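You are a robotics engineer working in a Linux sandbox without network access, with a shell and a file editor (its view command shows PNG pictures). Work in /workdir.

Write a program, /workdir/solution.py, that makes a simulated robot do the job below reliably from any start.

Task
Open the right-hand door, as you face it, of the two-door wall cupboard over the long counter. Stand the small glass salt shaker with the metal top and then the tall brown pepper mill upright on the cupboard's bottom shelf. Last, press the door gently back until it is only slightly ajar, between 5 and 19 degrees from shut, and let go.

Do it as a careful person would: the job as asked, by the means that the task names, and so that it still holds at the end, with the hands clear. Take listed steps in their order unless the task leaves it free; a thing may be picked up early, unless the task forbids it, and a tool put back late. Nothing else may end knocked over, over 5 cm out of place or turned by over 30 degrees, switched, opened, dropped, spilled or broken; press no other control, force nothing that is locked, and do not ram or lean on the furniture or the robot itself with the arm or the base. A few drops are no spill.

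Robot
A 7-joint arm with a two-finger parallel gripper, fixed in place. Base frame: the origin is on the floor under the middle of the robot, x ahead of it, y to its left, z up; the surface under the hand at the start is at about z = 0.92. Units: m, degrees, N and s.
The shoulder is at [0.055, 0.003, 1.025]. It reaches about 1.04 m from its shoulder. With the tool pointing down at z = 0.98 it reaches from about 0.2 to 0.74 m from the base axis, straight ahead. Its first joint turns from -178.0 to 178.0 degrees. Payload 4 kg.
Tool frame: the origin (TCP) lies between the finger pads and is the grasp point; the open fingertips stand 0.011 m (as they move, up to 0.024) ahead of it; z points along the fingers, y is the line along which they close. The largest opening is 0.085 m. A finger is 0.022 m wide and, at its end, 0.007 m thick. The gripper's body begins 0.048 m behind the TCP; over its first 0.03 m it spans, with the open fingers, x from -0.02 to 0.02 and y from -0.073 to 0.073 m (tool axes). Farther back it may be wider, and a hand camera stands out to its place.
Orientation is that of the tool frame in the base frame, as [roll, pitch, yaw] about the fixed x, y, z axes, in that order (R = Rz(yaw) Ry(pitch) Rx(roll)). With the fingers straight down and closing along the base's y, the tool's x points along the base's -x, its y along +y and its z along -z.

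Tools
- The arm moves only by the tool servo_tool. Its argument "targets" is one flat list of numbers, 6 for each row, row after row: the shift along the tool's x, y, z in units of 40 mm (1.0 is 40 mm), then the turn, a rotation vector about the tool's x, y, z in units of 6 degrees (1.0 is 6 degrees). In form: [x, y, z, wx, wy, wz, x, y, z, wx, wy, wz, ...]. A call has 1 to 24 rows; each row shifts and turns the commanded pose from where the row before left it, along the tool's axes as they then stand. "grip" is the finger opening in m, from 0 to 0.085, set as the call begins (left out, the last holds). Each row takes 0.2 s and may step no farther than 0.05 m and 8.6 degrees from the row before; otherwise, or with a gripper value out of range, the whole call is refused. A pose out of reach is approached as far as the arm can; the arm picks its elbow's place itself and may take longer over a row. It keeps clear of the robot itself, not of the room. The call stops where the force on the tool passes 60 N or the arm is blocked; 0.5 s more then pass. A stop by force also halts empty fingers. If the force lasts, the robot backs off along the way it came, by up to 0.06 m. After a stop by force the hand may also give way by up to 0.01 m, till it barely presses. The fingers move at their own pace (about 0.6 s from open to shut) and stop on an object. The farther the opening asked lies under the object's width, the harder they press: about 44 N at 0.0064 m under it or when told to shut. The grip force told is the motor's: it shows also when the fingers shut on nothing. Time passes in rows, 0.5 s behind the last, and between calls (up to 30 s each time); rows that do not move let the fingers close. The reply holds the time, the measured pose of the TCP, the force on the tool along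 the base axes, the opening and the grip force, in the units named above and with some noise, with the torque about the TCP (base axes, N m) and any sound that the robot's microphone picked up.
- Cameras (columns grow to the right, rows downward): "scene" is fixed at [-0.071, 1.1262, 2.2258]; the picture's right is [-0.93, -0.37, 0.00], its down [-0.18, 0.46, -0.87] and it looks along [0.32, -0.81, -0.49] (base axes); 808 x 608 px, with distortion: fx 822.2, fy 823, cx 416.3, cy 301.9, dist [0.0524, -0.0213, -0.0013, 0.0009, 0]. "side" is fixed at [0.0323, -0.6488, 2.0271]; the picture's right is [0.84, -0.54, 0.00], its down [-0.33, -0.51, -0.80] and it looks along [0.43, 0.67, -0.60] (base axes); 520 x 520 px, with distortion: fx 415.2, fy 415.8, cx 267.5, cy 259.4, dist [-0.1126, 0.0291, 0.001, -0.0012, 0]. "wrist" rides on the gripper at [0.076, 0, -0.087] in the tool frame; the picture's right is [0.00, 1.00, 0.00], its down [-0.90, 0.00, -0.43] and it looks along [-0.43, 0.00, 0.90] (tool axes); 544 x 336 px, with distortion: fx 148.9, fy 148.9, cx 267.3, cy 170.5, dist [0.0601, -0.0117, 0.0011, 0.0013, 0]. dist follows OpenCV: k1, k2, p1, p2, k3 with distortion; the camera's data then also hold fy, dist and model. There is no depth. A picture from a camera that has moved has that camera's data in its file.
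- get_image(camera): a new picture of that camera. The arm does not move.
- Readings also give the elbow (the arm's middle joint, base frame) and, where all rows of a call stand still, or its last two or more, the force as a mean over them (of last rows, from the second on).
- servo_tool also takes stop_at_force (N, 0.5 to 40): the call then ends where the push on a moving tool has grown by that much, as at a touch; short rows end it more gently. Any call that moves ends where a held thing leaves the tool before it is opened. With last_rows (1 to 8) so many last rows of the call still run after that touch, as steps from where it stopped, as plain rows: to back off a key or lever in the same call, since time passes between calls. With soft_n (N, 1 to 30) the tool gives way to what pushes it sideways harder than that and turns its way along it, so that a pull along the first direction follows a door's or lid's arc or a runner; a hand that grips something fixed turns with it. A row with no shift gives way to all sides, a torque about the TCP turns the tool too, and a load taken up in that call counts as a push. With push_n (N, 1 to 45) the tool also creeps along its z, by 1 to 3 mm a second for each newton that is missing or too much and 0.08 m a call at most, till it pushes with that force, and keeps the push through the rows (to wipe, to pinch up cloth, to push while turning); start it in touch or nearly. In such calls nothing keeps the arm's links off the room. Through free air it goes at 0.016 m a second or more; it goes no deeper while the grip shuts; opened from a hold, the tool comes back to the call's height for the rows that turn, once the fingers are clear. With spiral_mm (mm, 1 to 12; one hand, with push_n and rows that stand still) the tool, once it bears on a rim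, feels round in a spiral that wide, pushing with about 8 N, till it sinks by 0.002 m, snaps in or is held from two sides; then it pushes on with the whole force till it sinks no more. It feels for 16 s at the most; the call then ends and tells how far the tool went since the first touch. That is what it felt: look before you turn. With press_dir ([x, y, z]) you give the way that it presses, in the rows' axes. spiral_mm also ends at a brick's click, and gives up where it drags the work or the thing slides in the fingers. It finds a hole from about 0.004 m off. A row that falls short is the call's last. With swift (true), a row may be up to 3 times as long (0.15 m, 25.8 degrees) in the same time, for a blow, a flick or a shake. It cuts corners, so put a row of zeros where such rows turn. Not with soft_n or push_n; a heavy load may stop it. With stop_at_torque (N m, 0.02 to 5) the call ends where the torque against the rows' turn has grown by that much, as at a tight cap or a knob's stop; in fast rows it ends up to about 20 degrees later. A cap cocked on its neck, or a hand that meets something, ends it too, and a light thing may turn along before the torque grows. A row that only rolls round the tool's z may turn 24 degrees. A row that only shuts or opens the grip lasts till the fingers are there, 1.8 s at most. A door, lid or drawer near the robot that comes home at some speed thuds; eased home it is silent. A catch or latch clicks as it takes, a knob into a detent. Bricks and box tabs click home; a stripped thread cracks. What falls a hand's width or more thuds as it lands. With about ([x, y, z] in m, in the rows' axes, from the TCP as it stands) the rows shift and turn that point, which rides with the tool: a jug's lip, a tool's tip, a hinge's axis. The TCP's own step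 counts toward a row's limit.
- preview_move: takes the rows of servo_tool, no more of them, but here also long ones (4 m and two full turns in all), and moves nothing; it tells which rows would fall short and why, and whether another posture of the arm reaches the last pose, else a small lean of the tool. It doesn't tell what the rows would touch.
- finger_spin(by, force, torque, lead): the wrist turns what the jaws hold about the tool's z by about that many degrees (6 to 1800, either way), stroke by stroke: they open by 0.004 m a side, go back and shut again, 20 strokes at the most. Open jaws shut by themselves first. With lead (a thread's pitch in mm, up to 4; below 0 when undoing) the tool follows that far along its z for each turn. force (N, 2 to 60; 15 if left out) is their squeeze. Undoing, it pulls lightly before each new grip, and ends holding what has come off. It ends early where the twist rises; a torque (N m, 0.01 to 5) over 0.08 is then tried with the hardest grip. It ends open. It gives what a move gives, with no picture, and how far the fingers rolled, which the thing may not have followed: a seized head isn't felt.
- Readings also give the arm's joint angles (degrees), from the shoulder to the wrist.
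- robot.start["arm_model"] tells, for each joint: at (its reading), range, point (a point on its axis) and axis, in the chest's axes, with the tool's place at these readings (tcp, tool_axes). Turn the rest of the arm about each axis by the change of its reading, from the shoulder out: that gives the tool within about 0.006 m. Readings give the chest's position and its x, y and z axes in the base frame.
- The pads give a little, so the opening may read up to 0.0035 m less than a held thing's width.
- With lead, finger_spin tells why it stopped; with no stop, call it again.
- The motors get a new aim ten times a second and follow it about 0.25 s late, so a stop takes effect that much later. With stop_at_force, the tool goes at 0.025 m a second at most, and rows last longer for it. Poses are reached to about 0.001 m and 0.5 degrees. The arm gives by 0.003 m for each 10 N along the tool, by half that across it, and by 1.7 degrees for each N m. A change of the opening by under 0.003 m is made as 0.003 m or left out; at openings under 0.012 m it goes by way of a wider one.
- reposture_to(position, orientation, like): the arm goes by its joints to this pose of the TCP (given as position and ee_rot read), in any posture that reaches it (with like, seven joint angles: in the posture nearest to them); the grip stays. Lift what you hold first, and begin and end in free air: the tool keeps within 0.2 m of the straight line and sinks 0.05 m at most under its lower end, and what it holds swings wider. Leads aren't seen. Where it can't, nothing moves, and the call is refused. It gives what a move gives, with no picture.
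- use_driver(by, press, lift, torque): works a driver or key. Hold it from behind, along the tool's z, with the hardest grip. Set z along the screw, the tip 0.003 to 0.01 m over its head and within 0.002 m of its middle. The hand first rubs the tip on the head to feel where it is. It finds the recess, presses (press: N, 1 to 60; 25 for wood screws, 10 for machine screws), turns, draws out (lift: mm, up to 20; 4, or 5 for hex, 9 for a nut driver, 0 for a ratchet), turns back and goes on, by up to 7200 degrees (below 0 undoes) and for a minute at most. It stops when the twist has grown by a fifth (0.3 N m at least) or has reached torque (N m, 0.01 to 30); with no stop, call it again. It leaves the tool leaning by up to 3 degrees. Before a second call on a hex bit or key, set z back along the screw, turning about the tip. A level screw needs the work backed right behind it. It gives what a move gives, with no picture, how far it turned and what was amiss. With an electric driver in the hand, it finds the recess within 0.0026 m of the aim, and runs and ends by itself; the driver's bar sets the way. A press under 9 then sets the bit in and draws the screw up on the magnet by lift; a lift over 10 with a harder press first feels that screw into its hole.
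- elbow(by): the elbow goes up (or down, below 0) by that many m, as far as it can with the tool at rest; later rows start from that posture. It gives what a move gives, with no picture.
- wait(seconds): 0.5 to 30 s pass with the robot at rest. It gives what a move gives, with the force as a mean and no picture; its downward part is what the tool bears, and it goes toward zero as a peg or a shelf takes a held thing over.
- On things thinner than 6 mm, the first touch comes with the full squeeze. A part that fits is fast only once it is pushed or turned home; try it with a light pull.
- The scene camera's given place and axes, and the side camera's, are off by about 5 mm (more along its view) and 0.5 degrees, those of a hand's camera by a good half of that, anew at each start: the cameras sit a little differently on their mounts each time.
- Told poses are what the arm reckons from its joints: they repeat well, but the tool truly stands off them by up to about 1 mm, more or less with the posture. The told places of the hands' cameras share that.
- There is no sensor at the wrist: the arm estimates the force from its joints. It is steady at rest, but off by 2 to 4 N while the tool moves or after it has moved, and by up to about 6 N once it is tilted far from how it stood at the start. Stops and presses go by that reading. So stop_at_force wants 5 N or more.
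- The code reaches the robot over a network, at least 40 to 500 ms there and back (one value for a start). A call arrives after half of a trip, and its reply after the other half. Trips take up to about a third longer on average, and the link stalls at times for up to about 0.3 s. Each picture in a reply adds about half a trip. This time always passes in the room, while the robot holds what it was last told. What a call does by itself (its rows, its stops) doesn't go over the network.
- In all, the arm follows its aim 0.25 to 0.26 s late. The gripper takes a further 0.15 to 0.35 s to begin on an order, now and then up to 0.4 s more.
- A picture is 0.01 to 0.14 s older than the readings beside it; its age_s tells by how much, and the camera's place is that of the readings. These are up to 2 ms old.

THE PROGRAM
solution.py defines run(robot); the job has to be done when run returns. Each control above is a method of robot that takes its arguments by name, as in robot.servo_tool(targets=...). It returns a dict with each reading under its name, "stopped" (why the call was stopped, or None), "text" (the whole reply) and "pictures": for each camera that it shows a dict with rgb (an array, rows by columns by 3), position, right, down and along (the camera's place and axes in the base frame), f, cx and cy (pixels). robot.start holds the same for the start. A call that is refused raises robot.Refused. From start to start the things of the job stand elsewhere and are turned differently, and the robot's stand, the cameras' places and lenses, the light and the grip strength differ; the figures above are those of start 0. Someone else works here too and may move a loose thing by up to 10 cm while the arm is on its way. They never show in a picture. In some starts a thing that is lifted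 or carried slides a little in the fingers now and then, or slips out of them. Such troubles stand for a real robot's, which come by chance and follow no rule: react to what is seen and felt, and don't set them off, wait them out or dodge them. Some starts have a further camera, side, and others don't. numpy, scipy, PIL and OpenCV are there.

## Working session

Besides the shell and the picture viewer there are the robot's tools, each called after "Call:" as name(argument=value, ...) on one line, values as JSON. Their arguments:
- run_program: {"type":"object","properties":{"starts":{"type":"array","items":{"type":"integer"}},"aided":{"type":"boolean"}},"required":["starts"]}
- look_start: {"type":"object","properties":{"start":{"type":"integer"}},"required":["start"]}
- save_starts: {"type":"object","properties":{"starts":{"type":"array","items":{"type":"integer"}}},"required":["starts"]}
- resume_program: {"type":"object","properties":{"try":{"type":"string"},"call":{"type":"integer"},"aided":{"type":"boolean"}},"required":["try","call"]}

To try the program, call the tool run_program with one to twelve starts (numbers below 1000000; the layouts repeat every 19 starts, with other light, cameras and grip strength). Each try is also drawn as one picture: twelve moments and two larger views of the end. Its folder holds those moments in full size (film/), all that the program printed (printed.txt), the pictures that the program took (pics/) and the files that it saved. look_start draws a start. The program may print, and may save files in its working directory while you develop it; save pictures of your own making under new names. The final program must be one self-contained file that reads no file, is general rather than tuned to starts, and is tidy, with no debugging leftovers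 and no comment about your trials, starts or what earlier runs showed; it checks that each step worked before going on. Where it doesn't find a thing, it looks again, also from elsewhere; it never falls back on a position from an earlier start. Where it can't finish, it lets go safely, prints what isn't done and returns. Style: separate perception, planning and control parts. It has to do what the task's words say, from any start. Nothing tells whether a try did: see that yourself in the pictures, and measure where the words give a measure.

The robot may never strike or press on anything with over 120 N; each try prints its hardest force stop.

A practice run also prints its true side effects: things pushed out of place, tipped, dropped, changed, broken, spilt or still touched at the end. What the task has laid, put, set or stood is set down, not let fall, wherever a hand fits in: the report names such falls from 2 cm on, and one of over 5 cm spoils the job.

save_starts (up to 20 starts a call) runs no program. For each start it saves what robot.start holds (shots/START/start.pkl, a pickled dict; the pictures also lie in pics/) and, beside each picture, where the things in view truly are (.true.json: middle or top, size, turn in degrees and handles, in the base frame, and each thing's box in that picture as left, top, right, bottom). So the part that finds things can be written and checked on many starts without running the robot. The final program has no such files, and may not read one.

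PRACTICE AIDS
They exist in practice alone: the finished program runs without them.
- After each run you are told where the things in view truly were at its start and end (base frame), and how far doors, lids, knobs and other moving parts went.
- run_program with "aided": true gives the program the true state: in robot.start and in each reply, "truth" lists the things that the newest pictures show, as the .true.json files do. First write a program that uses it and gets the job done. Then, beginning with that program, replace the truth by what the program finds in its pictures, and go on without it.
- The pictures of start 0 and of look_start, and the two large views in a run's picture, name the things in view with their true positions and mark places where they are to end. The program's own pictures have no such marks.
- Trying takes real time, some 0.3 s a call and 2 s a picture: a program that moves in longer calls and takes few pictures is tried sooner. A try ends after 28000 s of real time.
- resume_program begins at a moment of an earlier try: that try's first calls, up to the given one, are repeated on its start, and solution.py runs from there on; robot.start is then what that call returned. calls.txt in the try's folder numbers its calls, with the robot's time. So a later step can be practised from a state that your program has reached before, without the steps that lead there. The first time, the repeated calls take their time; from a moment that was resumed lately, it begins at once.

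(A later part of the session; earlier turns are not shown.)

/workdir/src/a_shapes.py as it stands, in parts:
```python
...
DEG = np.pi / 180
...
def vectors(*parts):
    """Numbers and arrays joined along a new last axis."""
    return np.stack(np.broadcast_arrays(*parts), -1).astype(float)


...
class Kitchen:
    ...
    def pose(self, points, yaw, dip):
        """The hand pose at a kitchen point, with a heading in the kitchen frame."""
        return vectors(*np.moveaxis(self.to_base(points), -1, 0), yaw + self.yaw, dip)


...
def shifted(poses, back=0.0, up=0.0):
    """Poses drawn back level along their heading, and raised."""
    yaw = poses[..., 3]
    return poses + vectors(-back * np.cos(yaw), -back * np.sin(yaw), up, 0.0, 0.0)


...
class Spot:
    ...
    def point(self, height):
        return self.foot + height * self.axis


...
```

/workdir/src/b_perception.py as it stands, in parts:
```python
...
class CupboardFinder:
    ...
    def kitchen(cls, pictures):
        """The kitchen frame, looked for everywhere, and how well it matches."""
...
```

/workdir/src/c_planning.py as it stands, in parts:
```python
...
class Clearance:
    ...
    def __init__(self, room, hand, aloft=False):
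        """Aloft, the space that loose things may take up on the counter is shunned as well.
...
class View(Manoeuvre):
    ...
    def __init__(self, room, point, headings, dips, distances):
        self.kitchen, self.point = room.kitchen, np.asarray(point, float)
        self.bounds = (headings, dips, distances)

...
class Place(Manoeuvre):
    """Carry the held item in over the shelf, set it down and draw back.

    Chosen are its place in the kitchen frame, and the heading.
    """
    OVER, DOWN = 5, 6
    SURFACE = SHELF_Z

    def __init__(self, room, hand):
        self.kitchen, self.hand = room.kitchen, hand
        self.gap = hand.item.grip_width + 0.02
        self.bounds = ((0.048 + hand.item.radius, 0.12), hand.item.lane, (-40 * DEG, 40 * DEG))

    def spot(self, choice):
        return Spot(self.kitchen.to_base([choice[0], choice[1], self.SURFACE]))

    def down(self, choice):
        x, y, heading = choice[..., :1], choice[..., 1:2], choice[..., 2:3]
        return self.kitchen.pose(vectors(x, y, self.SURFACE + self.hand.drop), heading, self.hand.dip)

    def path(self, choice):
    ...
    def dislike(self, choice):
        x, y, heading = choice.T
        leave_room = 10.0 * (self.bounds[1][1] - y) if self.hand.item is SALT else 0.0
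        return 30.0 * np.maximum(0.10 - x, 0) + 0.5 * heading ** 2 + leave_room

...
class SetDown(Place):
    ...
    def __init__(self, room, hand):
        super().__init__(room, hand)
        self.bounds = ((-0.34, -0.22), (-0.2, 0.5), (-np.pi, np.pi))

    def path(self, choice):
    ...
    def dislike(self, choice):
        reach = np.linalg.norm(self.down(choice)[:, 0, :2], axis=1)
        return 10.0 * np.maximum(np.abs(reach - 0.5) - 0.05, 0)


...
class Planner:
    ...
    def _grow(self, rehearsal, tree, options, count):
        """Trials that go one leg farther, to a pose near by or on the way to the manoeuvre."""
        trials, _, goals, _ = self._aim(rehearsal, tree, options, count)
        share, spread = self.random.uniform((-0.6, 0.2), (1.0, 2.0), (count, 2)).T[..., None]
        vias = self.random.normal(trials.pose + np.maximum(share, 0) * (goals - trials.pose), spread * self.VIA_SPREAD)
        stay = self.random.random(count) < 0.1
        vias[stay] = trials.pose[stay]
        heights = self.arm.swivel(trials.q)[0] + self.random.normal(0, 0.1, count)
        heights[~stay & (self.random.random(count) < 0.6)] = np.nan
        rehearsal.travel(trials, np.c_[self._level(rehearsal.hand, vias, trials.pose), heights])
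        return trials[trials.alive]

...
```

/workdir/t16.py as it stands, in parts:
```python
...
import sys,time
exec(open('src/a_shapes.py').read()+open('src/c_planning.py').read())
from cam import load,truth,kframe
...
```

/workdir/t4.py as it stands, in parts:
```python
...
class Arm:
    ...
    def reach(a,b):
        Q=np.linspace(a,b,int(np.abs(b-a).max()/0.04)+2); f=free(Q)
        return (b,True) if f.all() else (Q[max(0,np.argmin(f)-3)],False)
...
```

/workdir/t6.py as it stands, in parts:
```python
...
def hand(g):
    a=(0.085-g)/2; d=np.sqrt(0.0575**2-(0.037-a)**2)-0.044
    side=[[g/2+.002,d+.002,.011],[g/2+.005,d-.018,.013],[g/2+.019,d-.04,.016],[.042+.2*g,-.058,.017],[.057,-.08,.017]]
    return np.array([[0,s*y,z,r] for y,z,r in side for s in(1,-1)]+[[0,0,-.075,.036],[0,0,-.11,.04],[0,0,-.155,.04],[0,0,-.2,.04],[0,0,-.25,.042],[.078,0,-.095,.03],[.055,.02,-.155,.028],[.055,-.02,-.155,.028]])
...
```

```bash
cd /workdir && python - <<'E'
p='src/c_planning.py'; s=open(p).read()
s=s.replace('''        share, spread = self.random.uniform((-0.6, 0.2), (1.0, 2.0), (count, 2)).T[..., None]
        vias = self.random.normal(trials.pose + np.maximum(share, 0) * (goals - trials.pose), spread * self.VIA_SPREAD)
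''','''        share, spread = self.random.uniform((-0.6, 0.2), (1.0, 2.0), (count, 2)).T[..., None]
        share = np.where(self.random.random((count, 5)) < (0, 0, 0, 0.3, 0.3), self.random.uniform(-0.6, 1.4, (count, 5)), share)
        vias = self.random.normal(trials.pose + np.clip(share, 0, 1) * (goals - trials.pose), spread * self.VIA_SPREAD)
''')
s=s.replace('''    Chosen are its place in the kitchen frame, and the heading.
''','''    Chosen are its place in the kitchen frame, the heading, and a slight lean that lends the arm more reach.
''')
s=s.replace("((0.048 + hand.item.radius, 0.12), hand.item.lane, (-40 * DEG, 40 * DEG))","((0.04 + hand.item.radius, 0.12), hand.item.lane, (-40 * DEG, 40 * DEG), (0.0, 6 * DEG))")
s=s.replace("((-0.34, -0.22), (-0.2, 0.5), (-np.pi, np.pi))","((-0.34, -0.22), (-0.2, 0.5), (-np.pi, np.pi), (0.0, 0.0))")
s=s.replace('''        x, y, heading = choice[..., :1], choice[..., 1:2], choice[..., 2:3]
        return self.kitchen.pose(vectors(x, y, self.SURFACE + self.hand.drop), heading, self.hand.dip)
''','''        x, y, heading, lean = (choice[..., k:k + 1] for k in range(4))
        height = self.SURFACE + self.hand.drop + lean * self.hand.item.radius
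        return shifted(self.kitchen.pose(vectors(x, y, height), heading, self.hand.dip - lean), lean * self.hand.drop)
''')
s=s.replace('''        x, y, heading = choice.T
        leave_room''','''        x, y, heading, lean = choice.T
        leave_room''').replace("0.5 * heading ** 2 + leave_room","0.5 * heading ** 2 + 25.0 * lean + leave_room")
s=s.replace('''        super().__init__(room, hand)
        self.bounds = ((-0.34''','''        super().__init__(room, hand)
        self.others = [spot.point(item.height / 2) for item, spot in room.spots.items()]
        self.bounds = ((-0.34''')
s=s.replace('''        reach = np.linalg.norm(self.down(choice)[:, 0, :2], axis=1)
        return 10.0 * np.maximum(np.abs(reach - 0.5) - 0.05, 0)
''','''        points = self.down(choice)[:, 0, :3]
        crowding = sum(np.maximum(0.25 - np.linalg.norm(points - other, axis=1), 0) for other in self.others)
        return 20.0 * (crowding + np.maximum(np.abs(np.linalg.norm(points[:, :2], axis=1) - 0.5) - 0.05, 0))
''')
open(p,'w').write(s)
E
(timeout 570 python t16.py 12 5 14 16 0 1 2 4 6 7 8 9 10 11 13 15 17 18 > o1.txt 2>&1 &) ; LIE=1 timeout 570 python t16.py 0 1 2 4 5 6 7 8 9 10 11 12 13 14 15 16 > o2.txt 2>&1; cut -d'|' -f1,3- o1.txt; echo; cut -d'|' -f1,4- o2.txt
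```

```text
12 View 3.2 L2E0 2s | 100 | Pick 2.1 L2E0 5s | Place 4.9 L1E0 5s | d3 | Pick 1.6 L1E0 4s | Place 4.7 L1E0 4s | d-3 | Press 2.3 L3E1 4s
5 View 3.7 L3E0 3s | 100 | Pick 5.7 L3E0 14s | SetDo 3.7 L1E0 14s | d80 | Pick 3.4 L3E1 5s | Place 4.7 L3E0 5s | d14 | Pick 2.5 L2E1 5s | Place 4.1 L2E0 5s | d2 | Press 2.1 L3E0 3s
14 View 3.7 L4E0 3s | 97 | Pick 3.5 L4E0 20s | SetDo 4.2 L1E0 20s | d80 | Pick 3.5 L2E0 5s | Place 3.0 L2E0 5s | d14 | Pick 1.8 L3E1 5s | Place 3.4 L1E0 5s | d-3 | Press 2.1 L3E0 2s
16 View 3.6 L2E0 2s | 100 | Pick 5.3 L2E1 26s | SetDo 7.0 L3E0 26s | d35 | Pick 1.4 L1E0 4s | Place 3.0 L1E0 4s | d14 | Pick 2.7 L3E2 6s | Place 4.4 L3E0 6s | d2 | Press 3.6 L5E0 3s
0 View 2.8 L2E0 2s | 93 | Pick 4.7 L3E2 6s | Place 3.9 L2E0 6s | d8 | Pick 2.8 L2E1 6s | Place 3.4 L1E0 6s | d-3 | Press 1.8 L3E0 2s
1 View 2.9 L4E0 3s | 100 | Pick 3.6 L2E1 5s | Place 4.6 L2E0 5s | d8 | Pick 2.3 L2E1 4s | Place 3.7 L2E0 4s | d2 | Press 2.1 L2E0 3s
2 View 3.2 L4E0 3s | 100 | Pick 2.7 L2E0 5s | Place 4.2 L1E0 5s | d8 | Pick 2.6 L1E0 5s | Place 3.2 L2E0 5s | d-3 | Press 2.7 L3E1 3s
4 View 3.2 L2E0 2s | 100 | Pick 2.0 L3E0 5s | Place 4.6 L1E0 5s | d14 | Pick 4.2 L3E1 5s | Place 3.5 L2E0 5s | d-3 | Press 2.0 L3E0 3s
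6 View 2.6 L3E0 2s | 100 | Pick 5.4 L1E1 6s | Place 4.5 L2E0 6s | d8 | Pick 2.0 L2E1 5s | Place 3.4 L2E0 5s | d-3 | Press 2.8 L4E1 5s
7 View 2.2 L3E0 2s | 88 | Pick 3.7 L3E2 7s | Place 3.1 L1E0 7s | d14 | Pick 1.0 L1E0 4s | Place 2.8 L1E0 4s | d-3 | Press 2.1 L3E0 3s
8 View 3.1 L2E0 3s | 100 | Pick 5.3 L4E0 10s | Place 3.9 L3E0 10s | d8 | Pick 2.0 L3E0 5s | Place 3.4 L2E0 5s | d-3 | Press 2.2 L3E0 2s
9 View 2.6 L3E0 3s | 80 | Pick 1.0 L1E0 4s | Place 3.1 L1E0 4s | d3 | Pick 1.5 L2E0 4s | Place 4.5 L2E0 4s | d-3 | Press 3.7 L3E1 3s
10 View 3.1 L3E1 4s | 96 | Pick 3.1 L3E0 6s | Place 2.9 L1E0 6s | d14 | Pick 3.6 L3E1 6s | Place 4.5 L3E0 6s | d2 | Press 1.8 L4E0 3s
11 View 3.6 L3E1 3s | 100 | Pick 2.5 L3E0 16s | SetDo 5.5 L3E0 16s | d55 | Pick 1.2 L1E1 4s | Place 3.0 L2E0 4s | d14 | Pick 1.8 L2E1 5s | Place 3.9 L1E0 5s | d2 | Press 2.0 L2E0 2s
13 View 2.8 L3E0 3s | 88 | Pick 1.4 L2E0 5s | Place 4.2 L1E0 5s | d14 | Pick 1.5 L1E1 5s | Place 2.9 L1E0 5s | d-3 | Press 2.7 L3E0 4s
15 View 3.4 L2E0 3s | 100 | Pick 5.9 L4E1 12s | Place 3.5 L2E0 12s | d8 | Pick 2.2 L2E1 5s | Place 4.3 L1E0 5s | d-3 | Press 2.7 L3E1 5s
17 View 2.5 L3E0 3s | 89 | Pick 1.5 L2E0 5s | Place 2.7 L1E0 5s | d14 | Pick 1.5 L2E0 5s | Place 3.6 L2E0 5s | d-3 | Press 3.4 L3E2 4s

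0 View 2.8 L2E0 2s | h159 | Pick 7.9 L4E2 16s | Place 11.3 L3E0 16s | d14 | h4 | Pick 2.8 L1E0 6s | Place 3.8 L1E0 6s | d-3 | Press 2.7 L4E1 3s
1 View 2.9 L4E0 3s | h-178 | FAIL there is no way to take the salt shaker from where it is | [(array([0.4 , 0.11, 0.94]), array([-0.31,  0.2 ,  0.94])), (array([ 0.52, -0.07,  0.92]), array([-0.2 ,  0.03,  0.92]))]
2 View 3.2 L4E0 3s | h18 | Pick 4.5 L2E0 7s | Place 3.7 L1E0 7s | d3 | h177 | Pick 8.3 L3E0 12s | Place 23.7 L2E1 12s | d2 | FAIL Press 20 | FAIL  | [(array([0.8 , 0.22, 1.48]), array([0.08, 0.32, 1.48])), (array([0.81, 0.1 , 1.48]), array([0.09, 0.2 , 1.48]))]
4 View 3.2 L2E0 2s | h-35 | Pick 6.9 L5E0 9s | Place 3.6 L2E0 9s | d8 | h70 | Pick 3.7 L1E0 6s | Place 4.0 L1E0 6s | d-3 | Press 1.9 L2E0 3s
5 View 3.7 L3E0 3s | h167 | Pick 13.6 L4E3 8s | Place 5.8 L3E0 8s | d3 | h179 | Pick 9.5 L4E0 32s | SetDo 19.9 L3E0 32s | d2 | Pick 2.4 L1E0 5s | Place 4.5 L3E0 5s | d2 | Press 2.9 L4E0 3s
6 View 2.6 L3E0 3s | h-143 | Pick 5.6 L3E0 9s | Place 5.7 L2E0 9s | d3 | h117 | Pick 4.1 L3E0 8s | Place 6.7 L3E0 8s | d2 | Press 3.1 L4E1 4s
7 View 2.2 L3E0 2s | h-131 | Pick 6.2 L2E0 7s | Place 4.5 L2E0 7s | d8 | h152 | Pick 4.4 L2E0 9s | Place 6.9 L4E0 9s | d8 | Press 2.2 L4E0 3s
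8 View 3.1 L2E0 3s | h128 | Pick 5.4 L3E1 7s | Place 4.2 L2E0 7s | d14 | h-151 | Pick 3.5 L3E0 7s | Place 5.2 L2E0 7s | d-3 | Press 2.7 L4E0 3s
9 View 2.6 L3E0 3s | h135 | Pick 5.6 L3E0 10s | Place 7.1 L3E0 10s | d8 | h80 | Pick 3.9 L3E0 8s | SetDo 5.9 L3E0 8s | d35 | Pick 0.8 L1E0 3s | Place 4.4 L1E0 3s | d-3 | Press 3.9 L3E0 3s
10 View 3.1 L3E1 3s | h-112 | Pick 4.7 L2E0 6s | Place 4.6 L2E0 6s | d14 | h41 | Pick 3.6 L2E0 5s | Place 5.8 L2E0 5s | d8 | Press 3.3 L5E1 4s
11 View 3.6 L3E1 3s | h91 | Pick 5.0 L2E0 7s | Place 4.9 L1E0 7s | d14 | h140 | Pick 3.5 L2E0 6s | Place 5.1 L2E0 6s | d-3 | Press 2.4 L3E1 3s
12 View 3.2 L2E0 2s | h-29 | Pick 7.4 L2E0 8s | Place 8.6 L2E0 8s | d3 | h-20 | Pick 2.7 L1E0 5s | Place 5.4 L1E0 5s | d-3 | Press 2.4 L4E1 4s
13 View 2.8 L3E0 3s | h23 | Pick 8.6 L2E0 9s | Place 10.0 L3E0 9s | d3 | h-145 | Pick 3.7 L2E0 8s | Place 6.9 L2E0 8s | d-3 | Press 3.4 L3E0 3s
14 View 3.7 L4E0 3s | h92 | Pick 6.6 L4E1 8s | Place 3.6 L2E0 8s | d14 | h91 | Pick 3.6 L2E0 6s | Place 6.0 L2E0 6s | d8 | Press 2.3 L4E0 3s
15 View 3.4 L2E0 2s | h10 | Pick 5.5 L3E0 7s | Place 3.2 L1E0 7s | d8 | h-122 | Pick 3.9 L3E0 6s | Place 5.1 L2E0 6s | d-3 | Press 3.1 L3E0 4s
16 View 3.6 L2E0 3s | h170 | FAIL there is no way to take the salt shaker from where it is | [(array([ 0.31, -0.08,  0.94]), array([-0.26, -0.03,  0.94])), (array([ 0.19, -0.14,  0.92]), array([-0.38, -0.09,  0.92]))]
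```

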